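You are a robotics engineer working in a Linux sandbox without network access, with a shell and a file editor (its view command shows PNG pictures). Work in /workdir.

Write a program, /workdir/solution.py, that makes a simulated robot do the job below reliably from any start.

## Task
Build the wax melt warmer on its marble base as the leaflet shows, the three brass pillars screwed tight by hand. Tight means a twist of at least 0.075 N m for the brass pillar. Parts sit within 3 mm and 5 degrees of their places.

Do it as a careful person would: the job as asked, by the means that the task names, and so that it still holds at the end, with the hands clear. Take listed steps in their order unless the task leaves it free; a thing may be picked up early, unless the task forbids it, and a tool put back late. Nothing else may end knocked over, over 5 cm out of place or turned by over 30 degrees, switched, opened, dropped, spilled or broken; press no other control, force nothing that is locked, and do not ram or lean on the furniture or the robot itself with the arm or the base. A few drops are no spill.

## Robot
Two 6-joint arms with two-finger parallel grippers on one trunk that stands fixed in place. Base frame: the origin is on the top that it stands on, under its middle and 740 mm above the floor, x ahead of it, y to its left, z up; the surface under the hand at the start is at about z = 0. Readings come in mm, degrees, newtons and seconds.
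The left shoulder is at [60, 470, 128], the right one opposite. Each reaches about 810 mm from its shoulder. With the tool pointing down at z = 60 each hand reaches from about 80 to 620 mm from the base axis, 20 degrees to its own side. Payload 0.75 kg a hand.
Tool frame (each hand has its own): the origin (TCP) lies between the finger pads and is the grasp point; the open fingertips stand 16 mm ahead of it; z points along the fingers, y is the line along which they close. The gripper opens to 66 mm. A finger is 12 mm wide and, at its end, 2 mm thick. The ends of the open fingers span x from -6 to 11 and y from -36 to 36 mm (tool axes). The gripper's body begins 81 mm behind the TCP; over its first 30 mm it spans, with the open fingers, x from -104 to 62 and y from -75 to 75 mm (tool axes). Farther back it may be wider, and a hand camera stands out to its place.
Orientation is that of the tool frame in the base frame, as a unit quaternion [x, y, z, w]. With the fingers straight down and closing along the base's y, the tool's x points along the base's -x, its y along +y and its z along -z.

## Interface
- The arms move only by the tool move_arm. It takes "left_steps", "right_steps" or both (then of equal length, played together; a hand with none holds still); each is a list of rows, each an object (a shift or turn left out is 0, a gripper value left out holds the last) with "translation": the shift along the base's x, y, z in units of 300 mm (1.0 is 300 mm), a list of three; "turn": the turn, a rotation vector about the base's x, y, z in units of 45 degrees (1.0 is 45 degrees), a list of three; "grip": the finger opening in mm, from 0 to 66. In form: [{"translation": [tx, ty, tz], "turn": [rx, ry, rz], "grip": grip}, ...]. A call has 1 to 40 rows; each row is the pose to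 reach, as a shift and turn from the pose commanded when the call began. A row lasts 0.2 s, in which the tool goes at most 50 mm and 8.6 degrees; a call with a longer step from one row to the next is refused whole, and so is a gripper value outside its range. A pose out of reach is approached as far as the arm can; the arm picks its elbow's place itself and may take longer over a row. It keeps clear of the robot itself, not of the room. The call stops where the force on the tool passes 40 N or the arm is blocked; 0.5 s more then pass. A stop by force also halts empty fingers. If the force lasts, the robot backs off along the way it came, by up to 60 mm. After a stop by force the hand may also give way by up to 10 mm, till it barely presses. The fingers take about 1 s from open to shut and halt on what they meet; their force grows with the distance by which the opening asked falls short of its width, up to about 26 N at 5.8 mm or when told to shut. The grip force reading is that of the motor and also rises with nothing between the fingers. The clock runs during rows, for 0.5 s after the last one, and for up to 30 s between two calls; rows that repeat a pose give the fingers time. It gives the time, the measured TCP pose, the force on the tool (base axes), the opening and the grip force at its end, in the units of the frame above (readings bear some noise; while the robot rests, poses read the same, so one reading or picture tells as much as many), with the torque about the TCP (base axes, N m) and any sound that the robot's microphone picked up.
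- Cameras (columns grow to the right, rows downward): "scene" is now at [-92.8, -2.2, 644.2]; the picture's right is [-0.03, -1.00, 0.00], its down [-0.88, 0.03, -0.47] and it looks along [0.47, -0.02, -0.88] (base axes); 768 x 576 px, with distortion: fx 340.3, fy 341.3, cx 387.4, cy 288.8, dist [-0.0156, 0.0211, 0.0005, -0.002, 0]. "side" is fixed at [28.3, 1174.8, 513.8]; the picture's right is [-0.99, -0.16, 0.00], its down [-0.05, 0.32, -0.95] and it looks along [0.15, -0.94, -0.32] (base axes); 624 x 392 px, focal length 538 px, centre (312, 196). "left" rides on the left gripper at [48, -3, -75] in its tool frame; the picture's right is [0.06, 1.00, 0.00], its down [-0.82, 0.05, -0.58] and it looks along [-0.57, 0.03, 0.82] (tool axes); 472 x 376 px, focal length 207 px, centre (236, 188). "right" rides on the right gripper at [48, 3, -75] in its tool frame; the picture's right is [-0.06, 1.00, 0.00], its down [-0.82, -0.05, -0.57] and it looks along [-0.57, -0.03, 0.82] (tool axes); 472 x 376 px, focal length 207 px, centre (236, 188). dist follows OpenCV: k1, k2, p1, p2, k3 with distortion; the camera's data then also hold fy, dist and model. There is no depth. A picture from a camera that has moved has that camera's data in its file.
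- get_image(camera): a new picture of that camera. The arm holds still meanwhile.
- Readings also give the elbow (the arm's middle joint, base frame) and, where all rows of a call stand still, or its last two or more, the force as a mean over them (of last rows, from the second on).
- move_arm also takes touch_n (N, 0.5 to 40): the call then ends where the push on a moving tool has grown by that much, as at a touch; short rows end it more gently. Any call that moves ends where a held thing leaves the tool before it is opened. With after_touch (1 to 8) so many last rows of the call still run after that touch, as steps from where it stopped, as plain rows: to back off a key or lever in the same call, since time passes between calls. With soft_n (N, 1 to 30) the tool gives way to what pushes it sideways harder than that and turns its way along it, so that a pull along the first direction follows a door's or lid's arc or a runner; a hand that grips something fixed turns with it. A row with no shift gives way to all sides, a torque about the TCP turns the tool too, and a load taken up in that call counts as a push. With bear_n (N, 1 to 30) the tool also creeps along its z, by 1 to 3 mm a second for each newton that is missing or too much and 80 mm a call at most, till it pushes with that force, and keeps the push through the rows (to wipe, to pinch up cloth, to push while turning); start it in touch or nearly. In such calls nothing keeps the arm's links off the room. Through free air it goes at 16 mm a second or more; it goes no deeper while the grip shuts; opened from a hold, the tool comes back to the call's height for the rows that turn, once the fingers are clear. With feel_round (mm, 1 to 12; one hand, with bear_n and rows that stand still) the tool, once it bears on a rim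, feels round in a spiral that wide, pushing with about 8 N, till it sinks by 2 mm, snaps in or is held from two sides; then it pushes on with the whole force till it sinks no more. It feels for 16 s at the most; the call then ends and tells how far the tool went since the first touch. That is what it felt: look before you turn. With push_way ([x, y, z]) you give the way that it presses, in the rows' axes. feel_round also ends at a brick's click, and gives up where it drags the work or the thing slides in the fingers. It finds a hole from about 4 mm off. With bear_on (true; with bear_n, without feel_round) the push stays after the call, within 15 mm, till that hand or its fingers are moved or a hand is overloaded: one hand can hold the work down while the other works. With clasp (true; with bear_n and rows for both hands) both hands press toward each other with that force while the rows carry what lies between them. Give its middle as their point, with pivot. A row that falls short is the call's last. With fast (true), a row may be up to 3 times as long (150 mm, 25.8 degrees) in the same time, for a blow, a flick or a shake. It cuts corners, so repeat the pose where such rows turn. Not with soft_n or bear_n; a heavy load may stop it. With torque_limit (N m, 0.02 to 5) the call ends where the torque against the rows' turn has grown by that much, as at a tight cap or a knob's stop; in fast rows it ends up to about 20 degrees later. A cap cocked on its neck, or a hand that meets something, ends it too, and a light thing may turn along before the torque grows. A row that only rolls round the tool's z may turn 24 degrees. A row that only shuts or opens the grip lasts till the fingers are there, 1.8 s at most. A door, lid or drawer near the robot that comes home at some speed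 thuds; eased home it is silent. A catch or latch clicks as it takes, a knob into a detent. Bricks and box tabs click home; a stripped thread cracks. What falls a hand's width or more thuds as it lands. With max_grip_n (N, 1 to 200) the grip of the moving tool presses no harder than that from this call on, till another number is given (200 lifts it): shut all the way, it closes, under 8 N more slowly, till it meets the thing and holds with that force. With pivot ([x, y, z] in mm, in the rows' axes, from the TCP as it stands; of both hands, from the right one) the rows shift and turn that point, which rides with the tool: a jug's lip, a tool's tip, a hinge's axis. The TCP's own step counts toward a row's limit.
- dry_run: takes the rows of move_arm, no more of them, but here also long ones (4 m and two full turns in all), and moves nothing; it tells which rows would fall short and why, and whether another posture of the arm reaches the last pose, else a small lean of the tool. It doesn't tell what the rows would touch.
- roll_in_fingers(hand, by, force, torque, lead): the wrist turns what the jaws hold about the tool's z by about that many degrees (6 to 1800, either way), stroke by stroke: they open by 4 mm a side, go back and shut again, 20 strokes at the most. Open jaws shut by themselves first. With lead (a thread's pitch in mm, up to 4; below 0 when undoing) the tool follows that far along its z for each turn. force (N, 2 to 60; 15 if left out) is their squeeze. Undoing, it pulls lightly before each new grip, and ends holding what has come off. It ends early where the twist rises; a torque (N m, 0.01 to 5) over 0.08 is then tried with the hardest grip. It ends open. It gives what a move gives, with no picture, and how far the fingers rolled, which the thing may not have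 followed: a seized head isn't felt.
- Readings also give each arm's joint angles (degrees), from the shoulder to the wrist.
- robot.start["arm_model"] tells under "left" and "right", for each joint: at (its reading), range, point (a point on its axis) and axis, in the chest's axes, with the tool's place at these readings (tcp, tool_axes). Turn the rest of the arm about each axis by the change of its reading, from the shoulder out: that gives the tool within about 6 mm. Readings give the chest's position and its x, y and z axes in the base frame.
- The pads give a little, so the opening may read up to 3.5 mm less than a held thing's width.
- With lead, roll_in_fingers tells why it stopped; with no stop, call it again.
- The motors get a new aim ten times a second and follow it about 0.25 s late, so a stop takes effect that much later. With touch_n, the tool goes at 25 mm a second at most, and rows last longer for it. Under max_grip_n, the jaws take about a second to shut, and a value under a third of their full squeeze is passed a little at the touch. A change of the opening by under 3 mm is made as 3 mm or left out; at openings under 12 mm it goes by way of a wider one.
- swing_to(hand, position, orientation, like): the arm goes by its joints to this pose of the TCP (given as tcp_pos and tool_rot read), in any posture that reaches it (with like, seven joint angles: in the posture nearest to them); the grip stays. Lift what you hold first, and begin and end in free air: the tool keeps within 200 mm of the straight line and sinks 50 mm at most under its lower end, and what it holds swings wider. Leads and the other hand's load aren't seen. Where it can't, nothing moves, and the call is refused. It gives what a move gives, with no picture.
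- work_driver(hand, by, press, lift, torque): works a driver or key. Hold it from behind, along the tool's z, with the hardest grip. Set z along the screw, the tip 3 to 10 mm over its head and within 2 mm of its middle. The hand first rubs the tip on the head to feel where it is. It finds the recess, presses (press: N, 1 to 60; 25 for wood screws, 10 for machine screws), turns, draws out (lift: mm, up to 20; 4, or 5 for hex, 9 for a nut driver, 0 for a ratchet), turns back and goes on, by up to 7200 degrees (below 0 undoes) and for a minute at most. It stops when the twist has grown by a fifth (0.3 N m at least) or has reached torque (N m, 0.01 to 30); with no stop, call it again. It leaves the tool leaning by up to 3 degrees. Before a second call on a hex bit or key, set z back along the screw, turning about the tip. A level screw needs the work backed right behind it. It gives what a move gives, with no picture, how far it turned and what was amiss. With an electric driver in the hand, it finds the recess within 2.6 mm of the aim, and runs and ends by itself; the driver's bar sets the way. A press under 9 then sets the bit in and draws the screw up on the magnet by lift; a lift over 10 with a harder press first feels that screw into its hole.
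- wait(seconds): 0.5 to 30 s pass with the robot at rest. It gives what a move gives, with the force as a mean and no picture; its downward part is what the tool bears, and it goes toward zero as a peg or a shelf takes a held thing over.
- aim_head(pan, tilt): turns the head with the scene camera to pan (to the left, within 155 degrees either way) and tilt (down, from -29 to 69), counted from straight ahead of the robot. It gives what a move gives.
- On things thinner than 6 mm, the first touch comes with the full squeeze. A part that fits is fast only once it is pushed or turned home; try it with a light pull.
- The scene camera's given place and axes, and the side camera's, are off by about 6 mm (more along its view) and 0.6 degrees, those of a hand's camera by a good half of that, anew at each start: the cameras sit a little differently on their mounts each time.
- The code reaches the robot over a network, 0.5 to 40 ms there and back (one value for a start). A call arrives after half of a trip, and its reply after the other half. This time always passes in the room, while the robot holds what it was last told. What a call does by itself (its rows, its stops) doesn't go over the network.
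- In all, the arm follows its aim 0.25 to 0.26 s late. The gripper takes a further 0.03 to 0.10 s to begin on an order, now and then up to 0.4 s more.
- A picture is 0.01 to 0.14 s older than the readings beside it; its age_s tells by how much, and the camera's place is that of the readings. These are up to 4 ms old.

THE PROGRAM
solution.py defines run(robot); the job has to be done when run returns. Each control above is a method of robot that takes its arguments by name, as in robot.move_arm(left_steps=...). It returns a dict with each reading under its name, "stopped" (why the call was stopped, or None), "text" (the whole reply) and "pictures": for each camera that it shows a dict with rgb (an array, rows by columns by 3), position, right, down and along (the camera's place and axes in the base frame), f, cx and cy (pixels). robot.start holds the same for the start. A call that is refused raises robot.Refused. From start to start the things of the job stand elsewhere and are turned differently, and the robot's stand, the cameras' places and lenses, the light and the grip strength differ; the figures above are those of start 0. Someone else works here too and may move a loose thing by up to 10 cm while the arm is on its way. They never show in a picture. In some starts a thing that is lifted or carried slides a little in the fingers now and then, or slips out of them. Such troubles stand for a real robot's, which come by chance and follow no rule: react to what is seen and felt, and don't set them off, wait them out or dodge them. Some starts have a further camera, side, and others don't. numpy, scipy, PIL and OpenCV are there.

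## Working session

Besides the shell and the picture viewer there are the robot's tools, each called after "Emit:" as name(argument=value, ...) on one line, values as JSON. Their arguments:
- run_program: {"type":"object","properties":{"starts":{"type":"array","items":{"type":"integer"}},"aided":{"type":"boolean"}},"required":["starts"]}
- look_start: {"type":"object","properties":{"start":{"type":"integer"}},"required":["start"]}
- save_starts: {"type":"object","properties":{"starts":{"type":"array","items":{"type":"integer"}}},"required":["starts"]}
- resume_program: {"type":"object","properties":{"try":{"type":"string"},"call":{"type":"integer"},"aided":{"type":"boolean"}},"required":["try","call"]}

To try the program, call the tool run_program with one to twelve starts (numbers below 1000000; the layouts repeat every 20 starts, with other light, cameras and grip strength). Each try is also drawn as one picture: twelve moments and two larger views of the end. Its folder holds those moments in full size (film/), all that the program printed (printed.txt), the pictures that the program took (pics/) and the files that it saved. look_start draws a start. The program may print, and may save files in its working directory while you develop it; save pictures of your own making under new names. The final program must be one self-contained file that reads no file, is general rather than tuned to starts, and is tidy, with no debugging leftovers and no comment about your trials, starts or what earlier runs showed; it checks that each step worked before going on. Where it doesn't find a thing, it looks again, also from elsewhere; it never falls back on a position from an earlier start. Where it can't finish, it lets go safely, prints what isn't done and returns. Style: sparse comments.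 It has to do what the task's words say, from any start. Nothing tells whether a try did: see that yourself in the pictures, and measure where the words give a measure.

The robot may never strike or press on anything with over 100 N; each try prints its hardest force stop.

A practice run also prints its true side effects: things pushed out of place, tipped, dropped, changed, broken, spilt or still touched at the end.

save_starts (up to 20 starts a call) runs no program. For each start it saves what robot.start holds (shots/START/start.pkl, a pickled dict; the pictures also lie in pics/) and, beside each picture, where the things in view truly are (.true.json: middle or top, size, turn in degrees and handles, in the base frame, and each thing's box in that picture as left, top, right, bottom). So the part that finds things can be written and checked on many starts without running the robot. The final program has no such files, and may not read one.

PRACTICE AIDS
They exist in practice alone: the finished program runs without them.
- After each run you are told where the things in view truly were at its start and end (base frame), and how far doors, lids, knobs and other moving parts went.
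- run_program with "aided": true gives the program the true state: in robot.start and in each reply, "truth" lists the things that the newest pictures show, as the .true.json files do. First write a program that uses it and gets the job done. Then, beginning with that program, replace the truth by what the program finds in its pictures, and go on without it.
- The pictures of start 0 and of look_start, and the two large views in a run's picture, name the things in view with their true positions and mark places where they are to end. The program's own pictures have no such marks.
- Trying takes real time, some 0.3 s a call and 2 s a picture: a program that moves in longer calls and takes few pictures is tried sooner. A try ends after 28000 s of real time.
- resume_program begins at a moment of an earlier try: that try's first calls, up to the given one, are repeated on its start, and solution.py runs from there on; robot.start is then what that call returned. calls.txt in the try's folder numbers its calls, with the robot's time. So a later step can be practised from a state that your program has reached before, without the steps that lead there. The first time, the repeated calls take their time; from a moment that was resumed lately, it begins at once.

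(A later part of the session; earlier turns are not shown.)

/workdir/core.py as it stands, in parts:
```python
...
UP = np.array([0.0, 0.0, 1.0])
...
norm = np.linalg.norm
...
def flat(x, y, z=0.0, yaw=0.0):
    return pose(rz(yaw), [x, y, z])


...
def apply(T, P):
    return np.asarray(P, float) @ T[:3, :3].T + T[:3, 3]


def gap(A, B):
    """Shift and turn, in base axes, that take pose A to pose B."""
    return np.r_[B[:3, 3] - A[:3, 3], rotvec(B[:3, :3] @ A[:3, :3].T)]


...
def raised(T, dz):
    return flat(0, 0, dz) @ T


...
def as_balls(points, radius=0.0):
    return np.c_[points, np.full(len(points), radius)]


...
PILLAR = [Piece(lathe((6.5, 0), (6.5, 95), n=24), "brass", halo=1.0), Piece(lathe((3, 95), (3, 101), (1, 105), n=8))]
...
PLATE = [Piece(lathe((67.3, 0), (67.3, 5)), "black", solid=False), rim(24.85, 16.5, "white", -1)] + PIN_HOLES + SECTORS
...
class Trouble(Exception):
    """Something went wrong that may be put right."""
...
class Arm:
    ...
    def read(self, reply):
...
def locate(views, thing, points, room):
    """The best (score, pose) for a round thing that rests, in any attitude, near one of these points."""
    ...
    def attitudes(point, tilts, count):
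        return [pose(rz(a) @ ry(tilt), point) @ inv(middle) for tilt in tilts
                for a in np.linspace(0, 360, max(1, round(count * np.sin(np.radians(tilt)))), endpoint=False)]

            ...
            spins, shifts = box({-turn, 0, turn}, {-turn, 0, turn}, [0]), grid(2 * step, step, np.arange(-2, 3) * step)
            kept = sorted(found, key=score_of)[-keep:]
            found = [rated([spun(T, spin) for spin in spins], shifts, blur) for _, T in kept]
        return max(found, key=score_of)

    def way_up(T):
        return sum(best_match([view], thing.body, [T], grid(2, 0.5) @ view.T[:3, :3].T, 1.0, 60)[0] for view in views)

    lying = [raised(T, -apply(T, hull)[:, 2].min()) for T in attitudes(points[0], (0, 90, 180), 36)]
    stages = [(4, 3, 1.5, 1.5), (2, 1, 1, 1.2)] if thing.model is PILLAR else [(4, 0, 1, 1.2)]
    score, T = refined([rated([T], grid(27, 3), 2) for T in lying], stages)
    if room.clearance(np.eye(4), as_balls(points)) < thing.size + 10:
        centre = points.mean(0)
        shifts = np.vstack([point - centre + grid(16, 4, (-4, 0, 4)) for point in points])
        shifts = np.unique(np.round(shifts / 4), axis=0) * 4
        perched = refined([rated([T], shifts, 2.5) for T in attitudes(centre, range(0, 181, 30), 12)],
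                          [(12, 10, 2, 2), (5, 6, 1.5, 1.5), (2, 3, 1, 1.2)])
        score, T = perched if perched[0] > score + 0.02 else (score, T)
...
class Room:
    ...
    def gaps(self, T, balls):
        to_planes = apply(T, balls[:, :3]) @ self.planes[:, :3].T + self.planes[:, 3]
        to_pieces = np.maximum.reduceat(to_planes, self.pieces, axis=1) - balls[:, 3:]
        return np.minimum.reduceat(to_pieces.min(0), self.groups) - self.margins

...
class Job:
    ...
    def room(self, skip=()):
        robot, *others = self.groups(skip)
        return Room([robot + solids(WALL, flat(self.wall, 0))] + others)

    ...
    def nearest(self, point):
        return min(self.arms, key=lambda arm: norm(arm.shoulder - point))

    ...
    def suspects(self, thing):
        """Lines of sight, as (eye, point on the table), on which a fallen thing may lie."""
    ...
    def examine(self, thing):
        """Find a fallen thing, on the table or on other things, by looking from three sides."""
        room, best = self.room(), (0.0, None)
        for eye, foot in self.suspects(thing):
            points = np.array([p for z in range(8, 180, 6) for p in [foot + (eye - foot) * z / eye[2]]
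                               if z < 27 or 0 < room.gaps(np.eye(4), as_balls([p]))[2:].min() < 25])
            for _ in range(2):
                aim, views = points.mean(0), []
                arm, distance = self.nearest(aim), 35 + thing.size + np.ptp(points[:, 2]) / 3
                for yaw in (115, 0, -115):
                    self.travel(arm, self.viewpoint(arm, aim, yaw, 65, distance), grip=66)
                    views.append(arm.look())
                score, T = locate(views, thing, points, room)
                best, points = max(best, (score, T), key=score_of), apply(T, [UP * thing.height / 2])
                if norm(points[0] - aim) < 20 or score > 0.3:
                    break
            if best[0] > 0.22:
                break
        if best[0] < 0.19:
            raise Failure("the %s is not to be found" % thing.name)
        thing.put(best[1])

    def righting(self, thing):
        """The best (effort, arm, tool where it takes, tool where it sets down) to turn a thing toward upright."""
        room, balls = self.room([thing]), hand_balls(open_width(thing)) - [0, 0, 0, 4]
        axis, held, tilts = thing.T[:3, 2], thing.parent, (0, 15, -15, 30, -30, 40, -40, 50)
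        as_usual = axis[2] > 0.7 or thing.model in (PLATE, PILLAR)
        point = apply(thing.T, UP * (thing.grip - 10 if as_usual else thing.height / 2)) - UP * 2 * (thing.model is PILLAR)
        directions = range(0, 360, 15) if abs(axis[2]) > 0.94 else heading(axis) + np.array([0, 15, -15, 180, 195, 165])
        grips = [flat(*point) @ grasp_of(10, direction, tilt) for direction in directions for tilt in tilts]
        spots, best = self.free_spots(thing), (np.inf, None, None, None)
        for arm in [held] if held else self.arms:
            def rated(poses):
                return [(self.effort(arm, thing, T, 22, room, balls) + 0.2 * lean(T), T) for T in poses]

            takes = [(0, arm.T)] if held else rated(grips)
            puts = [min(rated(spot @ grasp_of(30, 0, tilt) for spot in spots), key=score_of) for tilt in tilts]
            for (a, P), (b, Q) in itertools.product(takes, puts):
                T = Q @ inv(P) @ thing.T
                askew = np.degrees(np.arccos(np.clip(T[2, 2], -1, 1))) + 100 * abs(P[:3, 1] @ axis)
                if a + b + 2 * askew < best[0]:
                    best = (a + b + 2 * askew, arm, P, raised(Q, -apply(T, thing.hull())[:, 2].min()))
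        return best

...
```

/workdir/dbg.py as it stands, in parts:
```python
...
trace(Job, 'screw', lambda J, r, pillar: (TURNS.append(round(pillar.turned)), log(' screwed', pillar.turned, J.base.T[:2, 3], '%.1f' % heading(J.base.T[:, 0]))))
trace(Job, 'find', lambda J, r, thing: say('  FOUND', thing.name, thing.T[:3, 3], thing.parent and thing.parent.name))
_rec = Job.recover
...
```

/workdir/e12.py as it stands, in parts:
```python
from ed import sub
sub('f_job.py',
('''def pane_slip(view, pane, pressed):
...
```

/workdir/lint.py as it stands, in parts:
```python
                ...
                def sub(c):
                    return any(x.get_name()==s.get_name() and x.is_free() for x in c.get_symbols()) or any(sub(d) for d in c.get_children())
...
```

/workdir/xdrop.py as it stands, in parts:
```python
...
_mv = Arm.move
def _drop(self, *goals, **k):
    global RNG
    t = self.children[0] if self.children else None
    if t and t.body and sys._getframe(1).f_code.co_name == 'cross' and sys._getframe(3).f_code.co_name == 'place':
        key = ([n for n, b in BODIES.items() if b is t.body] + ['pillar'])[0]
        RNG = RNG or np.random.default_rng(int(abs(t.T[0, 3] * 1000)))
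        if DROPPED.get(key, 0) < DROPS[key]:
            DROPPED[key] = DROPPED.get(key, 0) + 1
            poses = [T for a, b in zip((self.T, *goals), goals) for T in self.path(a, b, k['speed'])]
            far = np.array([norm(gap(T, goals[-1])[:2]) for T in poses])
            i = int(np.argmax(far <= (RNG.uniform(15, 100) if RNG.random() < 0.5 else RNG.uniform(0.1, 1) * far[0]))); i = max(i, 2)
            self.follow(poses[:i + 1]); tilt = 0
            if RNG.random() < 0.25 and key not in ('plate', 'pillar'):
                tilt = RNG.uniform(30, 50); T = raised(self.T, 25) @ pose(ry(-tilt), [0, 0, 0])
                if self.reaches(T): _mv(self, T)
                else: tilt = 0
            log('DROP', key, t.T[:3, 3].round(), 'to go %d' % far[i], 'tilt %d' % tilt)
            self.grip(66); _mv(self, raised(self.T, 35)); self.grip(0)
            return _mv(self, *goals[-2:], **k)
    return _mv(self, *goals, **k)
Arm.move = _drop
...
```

```bash
cd /workdir && cat src/b_vision.py
```

```text
# ---- Vision: outlines of known shapes are fitted to colour edges ----

# Weights of red, green and blue (each over the brightness) and of the log brightness.
TINTS = dict(brass=(0, 1, -1, 0), marble=(0, -1, 1, 0), teal=(-1, 1.3, -0.3, 0), red=(1, -1, 0, 0),
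             purple=(0.3, -1, 0.7, 0), amber=(1, -1.6, 0.6, 0.1), wood=(1, -1, 0, -0.4),
             black=(0, 0, 0, -0.6), white=(-0.5, -0.7, 1.2, 0), china=(-0.5, -0.7, 1.2, 0.3),
             any=(-0.5, -0.7, 1.2, 0.5))


class View:
    def __init__(self, picture, T=None):
        self.rgb = np.asarray(picture["rgb"])
        self.f = np.array([picture["f"], picture.get("fy", picture["f"])])
        self.c = np.array([picture["cx"], picture["cy"]]) - 0.5
        if picture.get("dist") is not None:
            K = np.array([[self.f[0], 0, self.c[0]], [0, self.f[1], self.c[1]], [0, 0, 1]])
            self.rgb = cv2.undistort(self.rgb, K, np.array(picture["dist"], float))
        axes = np.array([picture["right"], picture["down"], picture["along"]]).T
        self.T = pose(rot(rotvec(axes)), picture["position"]) if T is None else T
        self.solids = []
        self.maps = {}

    def tint(self, name, blur=0.0):
        """How much each pixel has of a tint. The tint "hole" is its difference from what lies around it."""
        if (name, blur) not in self.maps:
            x = cv2.GaussianBlur(self.rgb.astype(np.float32), (0, 0), 0.6)
            if blur:
                m = cv2.GaussianBlur(self.tint(name), (0, 0), blur)
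            elif name == "hole":
                d = np.log((x + 12) / (cv2.medianBlur(self.rgb, 31) + np.float32(12)))
                m = np.minimum(np.hypot(d.mean(2), 2 * (d[..., 0] - d[..., 2])), 0.35)
            else:
                y = x.mean(2) + 12
                m = x @ np.float32(TINTS[name][:3]) / y + np.log(y) * TINTS[name][3]
            self.maps[name, blur] = m
        return self.maps[name, blur]

    def relief(self, P):
        """How sharply the brightness changes at these points."""
        logs = np.log(cv2.GaussianBlur(self.rgb.astype(np.float32), (0, 0), 0.8).mean(2) + 12)
        return sample(np.hypot(*np.gradient(logs)) ** 0.5, self.pixels(P))

    def pixels(self, P):
        C = apply(inv(self.T), P)
        return C[..., :2] / np.maximum(C[..., 2:], 1) * self.f + self.c

    def framed(self, uv):
        return ((uv > 3) & (uv < np.array(self.rgb.shape[1::-1]) - 4)).all(-1)

    def hidden(self, P, solids, tint=None):
        """Which points lie behind one of these (piece, pose) pairs, or before one of this tint."""
        out = np.zeros(len(P), bool)
        clear = 1 - 2.5 / norm(P - self.T[:3, 3], axis=1)
        for piece, T in solids:
            W = inv(T)
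            eye = apply(W, self.T[:3, 3])
            rate = (apply(W, P) - eye) @ piece.planes[:, :3].T
            t = (piece.halo - piece.planes @ np.r_[eye, 1]) / np.where(rate == 0, 1e-9, rate)
            enter = np.where(rate < 0, t, 0).max(1)
            out |= enter < np.minimum(np.where(rate >= 0, t, 9).min(1), 9 if tint and piece.tint == tint else clear)
        return out


class Piece:
    """The convex hull of some points. Its outline counts in a range of heights, and where it lies within another's."""

    def __init__(self, points, tint=None, sign=1, solid=True, heights=(-1e9, 1e9), within=None, halo=0.5):
        self.P, self.tint, self.sign, self.within, self.halo = points, tint, sign, within, halo
        self.heights = np.array(heights)
        self.planes = np.unique(ConvexHull(points).equations.round(4), axis=0) if solid else None

    def at(self, T):
        piece = copy.copy(self)
        piece.P, piece.heights = apply(T, self.P), self.heights + T[2, 3]
        piece.within = None if self.within is None else apply(T, self.within)
        piece.planes = None if self.planes is None else self.planes @ inv(T)
        return piece


def lathe(*profile, at=(0, 0), n=48):
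    a = np.arange(n) * 2 * np.pi / n
    unit = np.c_[np.cos(a), np.sin(a)] * (1 + (np.pi / n) ** 2 / 3)
    return np.vstack([np.c_[unit * r + at, np.full(n, z)] for r, z in profile])


def box(xs, ys, zs):
    return np.array([[x, y, z] for x in xs for y in ys for z in zs], float)


def as_balls(points, radius=0.0):
    return np.c_[points, np.full(len(points), radius)]


def solids(model, T):
    return [(piece, T) for piece in model if piece.planes is not None]


def sample(image, uv):
    return map_coordinates(image, uv.reshape(-1, 2).T[::-1], order=1, mode="nearest").reshape(uv.shape[:-1])


def silhouette(view, P):
    uv = view.pixels(P)
    k = cv2.convexHull(uv.astype(np.float32), returnPoints=False)[:, 0]
    side = np.roll(uv[k], -1, 0) - uv[k]
    length = norm(side, axis=1) + 1e-9
    return k, uv[k], length, side[:, ::-1] * [1, -1] / length[:, None]


def outline(view, model, T, spacing=3.0, masked=True):
    """For each piece: points of its visible outline (in the thing's frame) and their normals in the picture."""
    out = []
    for piece in model:
        if not piece.tint:
            continue
        world = apply(T, piece.P)
        k, _, length, normal = silhouette(view, world)
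        ends = np.r_[0, np.cumsum(length)]
        along = np.arange(spacing / 2, ends[-1], max(spacing, ends[-1] / 800))
        i = np.searchsorted(ends, along) - 1
        depth = np.maximum(apply(inv(view.T), world[k])[:, 2], 1)
        a = (along - ends[i]) / length[i]
        a = (a * depth[i] / (a * depth[i] + (1 - a) * np.roll(depth, -1)[i]))[:, None]
        P = piece.P[k[i]] * (1 - a) + piece.P[np.roll(k, -1)[i]] * a
        world = apply(T, P)
        uv = view.pixels(world)
        ok = (P[:, 2] > piece.heights[0]) & (P[:, 2] < piece.heights[1])
        others = [s for s in solids(model, T) if s[0] is not piece] + (view.solids if masked else [])
        ok[ok] = ~view.hidden(world[ok], others, piece.planes is not None and piece.tint)
        if masked:
            ok &= view.framed(uv)
        if piece.within is not None:
            _, corner, _, out_of = silhouette(view, apply(T, piece.within))
            ok &= (uv @ out_of.T - (corner * out_of).sum(1)).max(1) < 0
        if ok.any():
            out.append((piece, P[ok], normal[i[ok]] * piece.sign))
    return out


def edges(view, tint, uv, normal, reach):
    """Offset along each normal, and strength, of the nearest fall in this tint within each point's reach."""
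    t = np.arange(-np.ceil(reach.max()) - 1.5, np.ceil(reach.max()) + 1.6, 0.5)
    line = uv[:, None] + t[:, None] * normal[:, None]
    across = (normal[:, ::-1] * [1, -1])[:, None]
    profile = sum(sample(view.tint(tint), line + s * across) for s in (-1, 0, 1)) / 3
    fall = profile[:, :-4] - profile[:, 4:]
    before, here, after, t = fall[:, :-2], fall[:, 1:-1], fall[:, 2:], t[3:-3]
    far = abs(t) / reach[:, None]
    peaks = np.where((here >= before) & (here > after) & (far <= 1), np.maximum(here, 0), 0)
    best = np.arange(len(uv)), np.argmax(np.sqrt(peaks) * (1 - 0.5 * far ** 2), 1)
    a, b, c = before[best], here[best], after[best]
    return t[best[1]] + 0.25 * np.clip((a - c) / np.minimum(a - 2 * b + c, -1e-6), -1, 1), peaks[best]


def match(view, model, T, shifts, blur, count):
    """How well the outline lies on edges, for each shift of T. Starting from a high count favours long outlines."""
    total = np.zeros(len(shifts))
    for piece, P, normal in outline(view, model, T, 5, masked=False):
        uv = view.pixels(apply(T, P) + shifts[:, None])
        m = view.tint(piece.tint, blur)
        fall = sample(m, uv - normal * blur) - sample(m, uv + normal * blur)
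        fall = abs(fall) if piece.tint == "any" else fall
        total += (np.maximum(fall / (abs(fall) + 0.08), -0.4) * view.framed(uv)).sum(1)
        count += len(P)
    return total / count


def best_match(views, model, poses, shifts, blur, count=1):
    """The best score among all shifts of these poses, and where it is reached."""
    scores = np.array([np.mean([match(view, model, T, shifts, blur, count) for view in views], 0) for T in poses])
    i, k = np.unravel_index(scores.argmax(), scores.shape)
    return scores[i, k], flat(*shifts[k]) @ poses[i]


def grid(radius, step, heights=(0,)):
    g = np.arange(-round(radius / step), round(radius / step) + 1) * step
    return np.array([[x, y, z] for x in g for y in g for z in heights if np.hypot(x, y) <= radius + step / 2])


def search(view, model, T, radius, step, yaws=(0,), blur=1.5):
    return best_match([view], model, [nudge(T, [0, 0, 0, 0, 0, yaw]) for yaw in yaws], grid(radius, step), blur)


def fit(view, model, T, sigma, reaches=(6, 4, 3, 2, 2), frame=None):
    """Refine a pose whose doubt in a frame is sigma. Gives it, the share of the outline that matches, and the count."""
    x, prior = np.zeros(7), np.diag(np.r_[sigma, 0.3] ** -2.0)
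    frame = T if frame is None else frame
    local = inv(frame) @ T

    def moved(x):
        return frame @ pose(rot(x[3:6]), x[:3]) @ local

    for widest in reaches:
        parts = outline(view, model, moved(x))
        if not parts:
            return T, 0.0, 0
        P, normal = (np.concatenate([part[i] for part in parts]) for i in (1, 2))
        tints = np.concatenate([[piece.tint] * len(points) for piece, points, _ in parts])

        def across(x):
            return (view.pixels(apply(moved(x), P)) * normal).sum(1) + x[6]

        J = np.array([across(x + d) - across(x) for d in np.eye(7) * 0.02]).T / 0.02
        doubt = norm(J[:, :6] * sigma, axis=1)
        reach = np.maximum(2, widest * doubt / doubt.max())
        uv, offset, strength = view.pixels(apply(moved(x), P)), np.zeros(len(P)), np.zeros(len(P))
        for tint in set(tints):
            k = tints == tint
            offset[k], strength[k] = edges(view, tint, uv[k], normal[k], reach[k])
        target = across(x) - x[6] + offset
        for tolerance in (0.5, 0.35, 0.25):
            miss = across(x) - target
            weight = np.clip(strength / 0.1, 0, 1) * (strength > 0.03) / (1 + (miss / (tolerance * reach)) ** 2) ** 2
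            x = x - np.linalg.solve(J.T @ (J * weight[:, None]) + prior, J.T @ (weight * miss) + prior @ x)
    good = (strength > 0.03) & (abs(across(x) - target) < 1.2)
    return moved(x), good.mean(), good.sum()
```

```bash
cd /workdir && cat > e13.py <<'EOF'
from ed import sub
sub('f_job.py',
 ('''        room, best = self.room(), (0.0, None)
        for eye, foot in self.suspects(thing):
            points = np.array([p for z in range(8, 180, 6) for p in [foot + (eye - foot) * z / eye[2]]
                               if z < 27 or 0 < room.gaps(np.eye(4), as_balls([p]))[2:].min() < 25])
''', '''        room, reach, best = self.room(), max(27, thing.height / 2 + 8), (0.0, None)
        twins = [other.T for other in self.all if other.model is thing.model and other is not thing]
        for eye, foot in self.suspects(thing):
            points = np.array([p for z in range(8, 180, 6) for p in [foot + (eye - foot) * z / eye[2]]
                               if z < reach or 0 < room.gaps(np.eye(4), as_balls([p]))[2:].min() < reach])
'''),
 ('''arm, distance = self.nearest(aim), 35 + thing.size + np.ptp(points[:, 2]) / 3''',
  '''arm, distance = self.nearest(aim), 35 + max(thing.size, thing.height / 2) + np.ptp(points[:, 2]) / 3'''),
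 ('''                score, T = locate(views, thing, points, room)
''', '''                score, T = locate(views, thing, points, room)
                if any(norm(gap(twin, T)[:2]) < 12 for twin in twins):
                    break
'''),
 ('''        as_usual = axis[2] > 0.7 or thing.model in (PLATE, PILLAR)
        point = apply(thing.T, UP * (thing.grip - 10 if as_usual else thing.height / 2)) - UP * 2 * (thing.model is PILLAR)
''', '''        as_usual = axis[2] > 0.7 or thing.model in (PLATE, PILLAR)
        point = apply(thing.T, UP * (thing.grip - 10 if as_usual else thing.height / 2))
        point[2] -= 2 * (thing.model is PILLAR)
'''))
sub('e_scene.py',
 ('''    lying = [raised(T, -apply(T, hull)[:, 2].min()) for T in attitudes(points[0], (0, 90, 180), 36)]
''', '''    def grounded(T):
        z = -apply(T, hull)[:, 2].min()
        return flat(*points[abs(points[:, 2] - z).argmin(), :2], z) @ T

    lying = [grounded(T) for T in attitudes(np.zeros(3), (0, 90, 180), 36)]
'''))
EOF
python3 e13.py
python3 - <<'EOF'
s=open('/workdir/dbg.py').read()
s=s.replace("thing.parent and thing.parent.name))","getattr(thing.parent, 'name', bool(thing.parent))))")
open('/workdir/dbg.py','w').write(s)
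s=open('/workdir/xdrop.py').read()
s=s.replace("            return _mv(self, *goals[-2:], **k)\n","            raise Trouble('dropped')\n")
open('/workdir/xdrop.py','w').write(s)
EOF
./build.sh dbg.py xdrop.py; python3 lint.py | grep -v "unused local\|in top"; awk 'length>120' core.py; cat src/d_arm.py
```

```text
stored never loaded set()
self loads never stored set()
max line 120


# ---- Arms ----

MOUNTS = dict(left=pose(rot([-28.08, -26.47, 83.62]), [47.75, -2.9, -75.21]),
              right=pose(rot([-26.84, -28.56, 90.19]), [48.01, 3.11, -75.19]))


class Trouble(Exception):
    """Something went wrong that may be put right."""


class Failure(Exception):
    """The job cannot go on."""


class Arm:
    """An arm whose joint offsets and camera mount are measured, and whose joint friction is fed forward."""

    def __init__(self, robot, side):
        self.robot, self.side = robot, side
        self.sign = 1 if side == "left" else -1
        self.shoulder = np.array([60.0, 470.0 * self.sign, 128.0])
        self.offset, self.mount, self.finger_mount = np.zeros(6), MOUNTS[side], MOUNTS[side]
        self.width = np.array([0.3, 1.1, 0.72, 0.15, 0.24, 0.25])
        self.bias, self.way = np.zeros(6), np.zeros(6)
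        self.children, self.stops = [], []
        self.parked, self.adrift, self.shut = False, True, False
        self.read(robot.start)
        self.command = self.q + self.band(self.q)[0]
        self.find_mount(robot.start["pictures"][side])

    def read(self, reply):
        q = np.array(reply[self.side + "_joint angles"])[[0, 1, 3, 4, 5, 6]]
        q = q * ([-1, 1, 1, -1, 1, -1] if self.side == "left" else 1)
        J = jacobian(self.shoulder, q)[:3]
        miss = reply[self.side + "_tcp_pos"] - fk(self.shoulder, q)[:3, 3]
        self.q = q + J.T @ np.linalg.solve(J @ J.T + np.eye(3), miss)
        self.opening = reply[self.side + "_opening"]
        self.reply = reply

    @property
    def T(self):
        return fk(self.shoulder, self.q + self.offset)

    def azimuth(self, p):
        return heading(p[:2] - self.shoulder[:2])

    def aim(self, p, yaw=0.0, tilt=0.0):
        """The tool at p, turned by yaw from the arm's own direction and tilted to point away from the shoulder."""
        return pose(rz(self.azimuth(p)) @ ry(-tilt) @ rz(yaw) @ DOWN, p)

    def reaches(self, T, margin=0.0):
        q = ik(self.shoulder, T)
        return (stretch(self.shoulder, T) < REACH - margin and self.inward(q) < INWARD and -95 < q[1] < 66
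                and q[2] < 165 and abs(q[3]) < 100 and 10 < q[4] < 121 and abs(q[5]) < 160)

    def inward(self, q):
        return (self.offset[0] - q[0]) * self.sign

    def holds(self, thing):
        return max(0.9, thing.width - 4.5) < self.opening < thing.width + 2.5

    def eased(self, T, pivot=None):
        """T, tilted about a point as far as it takes to reach it."""
        pivot = T[:3, 3] if pivot is None else pivot
        for _ in range(60):
            q = ik(self.shoulder, T)
            far, across = stretch(self.shoulder, T) > REACH or q[4] > 121, self.inward(q) > INWARD
            if not (far or across):
                break
            R = rot(rz(self.azimuth(pivot)) @ [-self.sign * int(across), -int(far), 0])
            T = pose(R, pivot - R @ pivot) @ T
        return T

    def polar(self, T):
        """Radius, azimuth and height of the tool, then its tilt (two numbers) and roll in the arm's plane."""
        p, a = T[:3, 3], self.azimuth(T[:3, 3])
        R = rz(-a) @ T[:3, :3] @ DOWN
        swing = np.cross(UP, R[:, 2])
        swing *= heading([R[2, 2], norm(swing)]) / max(norm(swing), 1e-12)
        return np.r_[norm(p[:2] - self.shoulder[:2]), a, p[2], swing[:2], heading((rot(-swing) @ R)[:, 0])]

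    def between(self, start, goal, shares):
        a, b = self.polar(start), self.polar(goal)
        return [flat(*self.shoulder[:2], z, azimuth) @ pose(rot([*tilt, 0]) @ rz(roll) @ DOWN, [radius, 0, 0])
                for radius, azimuth, z, *tilt, roll in a + np.outer(shares, b - a)]

    def path(self, start, goal, speed):
        length = max(norm(goal[:3, 3] - start[:3, 3]), norm((self.polar(goal) - self.polar(start))[3:]) * 3.5)
        n = int(max(2, np.ceil(length / speed * 7.5), min(6, np.sqrt(length) * 1.3)))
        t = np.arange(1, n + 1) / n
        return self.between(start, goal, t * t * (3 - 2 * t))

    def band(self, q):
        """Middle and half width of each joint's dead band between command and rest."""
        load = np.sin(np.radians(q[1] + CRANK)) + 0.55 * np.sin(np.radians(q[1] + q[2]))
        return self.bias + [0, -1.1 * load, 0, 0, 0, 0], self.width * [1, 0.9 + abs(load), 1, 1, 1, 1] / 2

    def anchor(self):
        """Give an absolute pose, so that the commanded one is known exactly from here on."""
        self.bias, self.adrift = np.zeros(6), False
        self.command = self.q + self.band(self.q)[0]
        T, like = fk(self.shoulder, self.command), self.reply[self.side + "_joint angles"]
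        turn = Rotation.from_matrix(T[:3, :3]).as_quat()
        with suppress(self.robot.Refused):
            self.read(self.robot.swing_to(hand=self.side, position=list(T[:3, 3]), orientation=list(turn), like=like))

    def send(self, commands, hold=2, grip=None, **options):
        """Play joint commands as rows. False if they end at the torque limit; any other stop is trouble."""
        chain = [self.command]
        for b in commands:
            a = chain[-1]
            step = gap(fk(self.shoulder, a), fk(self.shoulder, b))
            only_rolls = (a[:5] == b[:5]).all()
            n = 1 + int(abs(b[5] - a[5]) / 23 if only_rolls else max(norm(step[:3]) / 45, norm(step[3:]) / 7.5))
            chain += [a + (b - a) * (i + 1) / n for i in range(n - 1)] + [b]
        chain += chain[-1:] * hold
        while len(chain) > 1:
            steps = [gap(fk(self.shoulder, chain[0]), fk(self.shoulder, q)) for q in chain[1:41]]
            n = next((i for i, d in enumerate(steps) if norm(d[3:]) > 155), len(steps))
            rows = [dict(translation=list(d[:3] / 300), turn=list(d[3:] / 45)) for d in steps[:n]]
            if grip is not None:
                rows[0]["grip"], self.shut = float(grip), grip == 0
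            lead = chain[0] - self.q
            self.read(self.robot.move_arm(**{self.side + "_steps": rows}, **options))
            chain, why = chain[n:], self.reply["stopped"] or "out of reach" * ("out of reach" in self.reply["text"])
            self.command = self.q + lead if why else chain[0]
            self.adrift |= bool(why)
            if why and "torque grew" in why:
                return False
            if why:
                raise Trouble(why)
        return True

    def move(self, *goals, speed=150, **options):
        return self.follow([T for a, b in zip((self.T, *goals), goals) for T in self.path(a, b, speed)], **options)

    def follow(self, poses, free=True, **options):
        """Go through these poses, each joint led by its dead band; in free air, learn where the bands lie."""
        aim, way, self.parked = self.q.copy(), self.way.copy(), False
        middle, half = self.band(aim)
        slack, run, commands = np.clip(self.command - aim - middle, -half, half), np.zeros(6), []
        for T in poses:
            q = ik(self.shoulder, T) - self.offset
            middle, half = self.band(q)
            go, sense = abs(q - aim) > 0.04, np.sign(q - aim)
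            run[go & (sense != way)] = 0
            run[go] += abs(q - aim)[go]
            way[go], aim[go] = sense[go], q[go]
            slack = np.where(go, way * half, slack)
            commands.append(aim + middle + slack)
        self.way = way
        done = self.send(commands, **options)
        if free:
            middle, half = self.band(self.q)
            lead, slid = self.command - middle - self.q, (run > 0) & (run - (aim - self.q) * way > 0.06)
            miss = lead - np.where(slid, way * half, np.clip(lead, -half, half))
            self.bias = self.bias + miss - 0.55 * np.clip(miss, -0.4, 0.4)
        return done

    def roll(self, angle, step=22.0, **options):
        angles = np.linspace(self.command[5], angle, int(abs(angle - self.command[5]) / step) + 2)[1:]
        return self.send([np.r_[self.command[:5], a] for a in angles], hold=0, **options)

    def relax(self, press, **options):
        """Command the middle of the dead bands, so that shaking leaves the arm where it is; press leans it downward."""
        middle, half = self.band(self.q)
        self.send([self.q + middle + half * [0, press, 0, 0, 0, 0]], **options)

    def settle(self, goal, point, tolerance, tries=3):
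        """Correct until a point that rides with the tool is that close, sideways, to where the goal puts it."""
        local = apply(inv(goal), point)
        for _ in range(tries):
            miss = apply(self.T, local) - point
            if norm(miss[:2]) < tolerance and abs(miss[2]) < 2 + tolerance and norm(gap(self.T, goal)[3:]) < 1.5:
                break
            self.move(goal, speed=40)

    def grip(self, opening, force=200):
        for again in range(6):
            before = self.opening
            self.send([self.command], hold=0, grip=opening, max_grip_n=force)
            if abs(self.opening - opening) < 0.8 or (again and abs(self.opening - before) < 0.4):
                break

    def look(self):
        view = View(self.robot.get_image(camera=self.side)["pictures"][self.side], self.T @ self.mount)
        view.solids = solids(fingers(self.opening), self.T)
        return view

    def find_mount(self, picture):
        """The open fingers in the hand's picture tell where its camera sits."""
        view, model = View(picture, self.mount), finger_edges(self.opening)
        _, T = max((search(view, model, flat(0, 0, z), 8, 1, blur=3) for z in range(-8, 9, 2)), key=score_of)
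        T, share, _ = fit(view, model, T, [4, 4, 4, 0.4, 0.4, 0.4], (8, 6, 4, 3, 2, 2))
        if share > 0.4:
            self.mount = self.finger_mount = inv(T) @ self.mount


def calibrate(arms, sightings):
    """Fit joint offsets and mounts to (arm, joint angles, base as seen). Gives the base and the worst miss."""
    doubt = np.tile([1.2, 1.5, 2, 2.5, 2.5, 2.5, 0.5, 0.5, 0.5, 0.25, 0.25, 0.25], len(arms))

    def misses(x):
        base, own = flat(x[-3], x[-2], 0, x[-1]), dict(zip(arms, x[:-3].reshape(-1, 12)))
        gaps = [gap(base, fk(arm.shoulder, q + own[arm][:6]) @ nudge(arm.finger_mount, own[arm][6:]) @ seen)
                for arm, q, seen in sightings]
        return np.r_[np.divide(gaps, [0.5, 0.5, 0.8, 0.4, 0.4, 0.25]).ravel(), x[:-3] / doubt]

    arm, q, seen = sightings[0]
    first = fk(arm.shoulder, q) @ arm.mount @ seen
    x = least_squares(misses, np.r_[0 * doubt, first[:2, 3], heading(first[:, 0])], loss="soft_l1", f_scale=2).x
    for arm, own in zip(arms, x[:-3].reshape(-1, 12)):
        arm.offset, arm.mount = own[:6], nudge(arm.finger_mount, own[6:])
    return flat(x[-3], x[-2], 0, x[-1]), abs(misses(x)).max()
```

Emit:
run_program(starts=[0,1,3,4], aided=true)

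```text
start 0: the program ran to its end; ended at 2084 s after 746 calls; force stops 1, the hardest at 40 N; side effects: none; picture: runs/046_start0/film.png
truly, at the start (base frame, mm): marble warmer base middle [308.0, -23.0, 15.0], turned -100.0 degrees; teal tealight holder middle [176.0, 288.0, 13.0], turned 151.0 degrees; red night light middle [179.0, -16.0, 11.0], turned -87.0 degrees; amber pane middle [302.0, 141.0, 48.0], turned -72.0 degrees; amber pane middle [350.0, 157.0, 48.0], turned -72.0 degrees; amber pane middle [397.0, 173.0, 48.0], turned -72.0 degrees; black top plate middle [121.0, -243.0, 9.0], turned -70.0 degrees; white melt dish middle [482.0, -301.0, 11.0], turned -11.0 degrees; purple wax melt middle [301.0, 278.0, 10.0], turned 155.0 degrees; brass pillar middle [286.0, -165.0, 59.0], turned -84.0 degrees; brass pillar middle [336.0, -159.0, 59.0], turned -84.0 degrees; brass pillar middle [386.0, -154.0, 59.0], turned -84.0 degrees; pane stand middle [350.0, 157.0, 12.0], turned -72.0 degrees; warmer leaflet middle [578.0, 63.0, 133.0], turned -94.0 degrees; pillar block middle [336.0, -159.0, 11.0], turned -84.0 degrees; medium mould tube middle [323.0, -430.0, 40.0], turned -90.0 degrees
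truly, at the end (base frame, mm): marble warmer base middle [305.0, -26.0, 15.0], turned -116.0 degrees; teal tealight holder middle [305.0, -26.0, 31.0], turned 126.0 degrees; red night light middle [305.0, -26.0, 48.0], turned -114.0 degrees; amber pane middle [302.0, 141.0, 48.0], turned -72.0 degrees; amber pane middle [350.0, 157.0, 48.0], turned -72.0 degrees; amber pane middle [397.0, 173.0, 48.0], turned -72.0 degrees; black top plate middle [121.0, -243.0, 9.0], turned -70.0 degrees; white melt dish middle [482.0, -301.0, 11.0], turned -11.0 degrees; purple wax melt middle [301.0, 278.0, 10.0], turned 155.0 degrees; brass pillar middle [301.0, 30.0, 71.0], turned -15.0 degrees; brass pillar middle [259.0, -58.0, 71.0], turned -64.0 degrees; brass pillar middle [356.0, -50.0, 71.0], turned -48.0 degrees; medium mould tube middle [323.0, -430.0, 40.0], turned -90.0 degrees; wide mould tube middle [228.0, -430.0, 31.0], turned -90.0 degrees; slim mould tube middle [418.0, -430.0, 50.0], turned -90.0 degrees; red mould foot middle [323.0, -520.0, 10.0], turned -90.0 degrees
  TROUBLE t1384 c425 f51 stopped in row 5 (right hand): the force on the tool passed its limit at 40 N (the readings are from after the 9.5 [359.5 -56.1  40.3]
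hol lig pil pil pil pil pil [1115, 1119, 1123]

start 1: the program ran to its end; ended at 839 s after 271 calls; force stops 0; side effects: none; picture: runs/046_start1/film.png
truly, at the start (base frame, mm): marble warmer base middle [342.0, 120.0, 15.0], turned -88.0 degrees; teal tealight holder middle [336.0, 390.0, 13.0], turned -98.0 degrees; red night light middle [228.0, 211.0, 11.0], turned 175.0 degrees; amber pane middle [306.0, 280.0, 48.0], turned -95.0 degrees; amber pane middle [356.0, 275.0, 48.0], turned -95.0 degrees; amber pane middle [406.0, 271.0, 48.0], turned -95.0 degrees; black top plate middle [402.0, -145.0, 9.0], turned 56.0 degrees; white melt dish middle [484.0, 114.0, 11.0], turned 124.0 degrees; purple wax melt middle [489.0, 210.0, 10.0], turned -167.0 degrees; brass pillar middle [376.0, 8.0, 59.0], turned -98.0 degrees; brass pillar middle [425.0, 1.0, 59.0], turned -98.0 degrees; brass pillar middle [475.0, -6.0, 59.0], turned -98.0 degrees; pillar block middle [425.0, 1.0, 11.0], turned -98.0 degrees; pane stand middle [356.0, 275.0, 12.0], turned -95.0 degrees; medium mould tube middle [373.0, -280.0, 40.0], turned -90.0 degrees; wide mould tube middle [278.0, -280.0, 31.0], turned -90.0 degrees
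truly, at the end (base frame, mm): marble warmer base middle [342.0, 120.0, 15.0], turned -88.0 degrees; teal tealight holder middle [342.0, 120.0, 31.0], turned -95.0 degrees; red night light middle [343.0, 120.0, 48.0], turned 147.0 degrees; amber pane middle [306.0, 280.0, 48.0], turned -95.0 degrees; amber pane middle [356.0, 275.0, 48.0], turned -95.0 degrees; amber pane middle [406.0, 271.0, 48.0], turned -95.0 degrees; black top plate middle [402.0, -145.0, 9.0], turned 56.0 degrees; white melt dish middle [484.0, 114.0, 11.0], turned 124.0 degrees; purple wax melt middle [489.0, 210.0, 10.0], turned -167.0 degrees; brass pillar middle [72.0, -29.0, 7.0], turned -158.0 degrees; brass pillar middle [426.0, 1.0, 59.0], turned -98.0 degrees; brass pillar middle [475.0, -6.0, 59.0], turned -98.0 degrees; yellow mould foot middle [278.0, -370.0, 10.0], turned -90.0 degrees; red mould foot middle [373.0, -370.0, 10.0], turned -90.0 degrees; wide mould tube middle [278.0, -280.0, 31.0], turned -90.0 degrees; medium mould tube middle [373.0, -280.0, 40.0], turned -90.0 degrees
FAILURE pillar 1 screwed tight the brass pillar is not to be found
hol lig []

start 3: the program ran to its end; ended at 337 s after 133 calls; force stops 0; side effects: none; picture: runs/046_start3/film.png
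truly, at the start (base frame, mm): marble warmer base middle [367.0, 40.0, 15.0], turned 10.0 degrees; teal tealight holder middle [390.0, 436.0, 13.0], turned 77.0 degrees; red night light middle [199.0, 130.0, 11.0], turned -129.0 degrees; amber pane middle [281.0, 202.0, 48.0], turned -89.0 degrees; amber pane middle [331.0, 203.0, 48.0], turned -89.0 degrees; amber pane middle [381.0, 204.0, 48.0], turned -89.0 degrees; black top plate middle [156.0, -229.0, 9.0], turned -171.0 degrees; white melt dish middle [345.0, -251.0, 11.0], turned -130.0 degrees; purple wax melt middle [339.0, 291.0, 10.0], turned 91.0 degrees; brass pillar middle [275.0, -125.0, 59.0], turned -91.0 degrees; brass pillar middle [325.0, -126.0, 59.0], turned -91.0 degrees; brass pillar middle [375.0, -127.0, 59.0], turned -91.0 degrees; pillar block middle [325.0, -126.0, 11.0], turned -91.0 degrees; pane stand middle [331.0, 203.0, 12.0], turned -89.0 degrees; warmer leaflet middle [600.0, 34.0, 133.0], turned -89.0 degrees; medium mould tube middle [323.0, -380.0, 40.0], turned -90.0 degrees
truly, at the end (base frame, mm): marble warmer base middle [367.0, 40.0, 15.0], turned 10.0 degrees; teal tealight holder middle [367.0, 39.0, 31.0], turned 27.0 degrees; red night light middle [367.0, 39.0, 48.0], turned -104.0 degrees; amber pane middle [281.0, 202.0, 48.0], turned -89.0 degrees; amber pane middle [331.0, 203.0, 48.0], turned -89.0 degrees; amber pane middle [381.0, 205.0, 48.0], turned -89.0 degrees; black top plate middle [156.0, -229.0, 9.0], turned -171.0 degrees; white melt dish middle [345.0, -251.0, 11.0], turned -130.0 degrees; purple wax melt middle [339.0, 291.0, 10.0], turned 91.0 degrees; brass pillar middle [333.0, 121.0, 25.0], turned 50.0 degrees; brass pillar middle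 [325.0, -124.0, 59.0], turned -92.0 degrees; brass pillar middle [375.0, -126.0, 59.0], turned -92.0 degrees; medium mould tube middle [323.0, -380.0, 40.0], turned -90.0 degrees; red mould foot middle [323.0, -470.0, 10.0], turned -90.0 degrees; wide mould tube middle [228.0, -380.0, 31.0], turned -90.0 degrees; yellow mould foot middle [228.0, -470.0, 10.0], turned -90.0 degrees
FAILURE pillar 1 screwed tight the fallen brass pillar cannot be stood up
hol lig []

start 4: the program ran to its end; ended at 354 s after 136 calls; force stops 0; side effects: none; picture: runs/046_start4/film.png
truly, at the start (base frame, mm): marble warmer base middle [403.0, 93.0, 15.0], turned -92.0 degrees; teal tealight holder middle [440.0, 366.0, 13.0], turned 49.0 degrees; red night light middle [133.0, 355.0, 11.0], turned -93.0 degrees; amber pane middle [296.0, 247.0, 48.0], turned -95.0 degrees; amber pane middle [346.0, 242.0, 48.0], turned -95.0 degrees; amber pane middle [395.0, 238.0, 48.0], turned -95.0 degrees; black top plate middle [359.0, -193.0, 9.0], turned -178.0 degrees; white melt dish middle [238.0, 92.0, 11.0], turned 15.0 degrees; purple wax melt middle [513.0, 330.0, 10.0], turned -10.0 degrees; brass pillar middle [358.0, -75.0, 59.0], turned -91.0 degrees; brass pillar middle [408.0, -76.0, 59.0], turned -91.0 degrees; brass pillar middle [458.0, -77.0, 59.0], turned -91.0 degrees; pane stand middle [346.0, 242.0, 12.0], turned -95.0 degrees; pillar block middle [408.0, -76.0, 11.0], turned -91.0 degrees; medium mould tube middle [373.0, -330.0, 40.0], turned -90.0 degrees; wide mould tube middle [278.0, -330.0, 31.0], turned -90.0 degrees
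truly, at the end (base frame, mm): marble warmer base middle [403.0, 93.0, 15.0], turned -92.0 degrees; teal tealight holder middle [403.0, 93.0, 31.0], turned 18.0 degrees; red night light middle [403.0, 93.0, 48.0], turned -70.0 degrees; amber pane middle [296.0, 247.0, 48.0], turned -95.0 degrees; amber pane middle [346.0, 242.0, 48.0], turned -95.0 degrees; amber pane middle [395.0, 238.0, 48.0], turned -95.0 degrees; black top plate middle [359.0, -193.0, 9.0], turned -178.0 degrees; white melt dish middle [238.0, 92.0, 11.0], turned 15.0 degrees; purple wax melt middle [513.0, 330.0, 10.0], turned -10.0 degrees; brass pillar middle [172.0, 44.0, 7.0], turned -90.0 degrees; brass pillar middle [408.0, -76.0, 59.0], turned -91.0 degrees; brass pillar middle [458.0, -77.0, 59.0], turned -91.0 degrees; yellow mould foot middle [278.0, -420.0, 10.0], turned -90.0 degrees; red mould foot middle [373.0, -420.0, 10.0], turned -90.0 degrees; wide mould tube middle [278.0, -330.0, 31.0], turned -90.0 degrees; medium mould tube middle [373.0, -330.0, 40.0], turned -90.0 degrees
FAILURE pillar 1 screwed tight the brass pillar is out of reach
hol lig []
```

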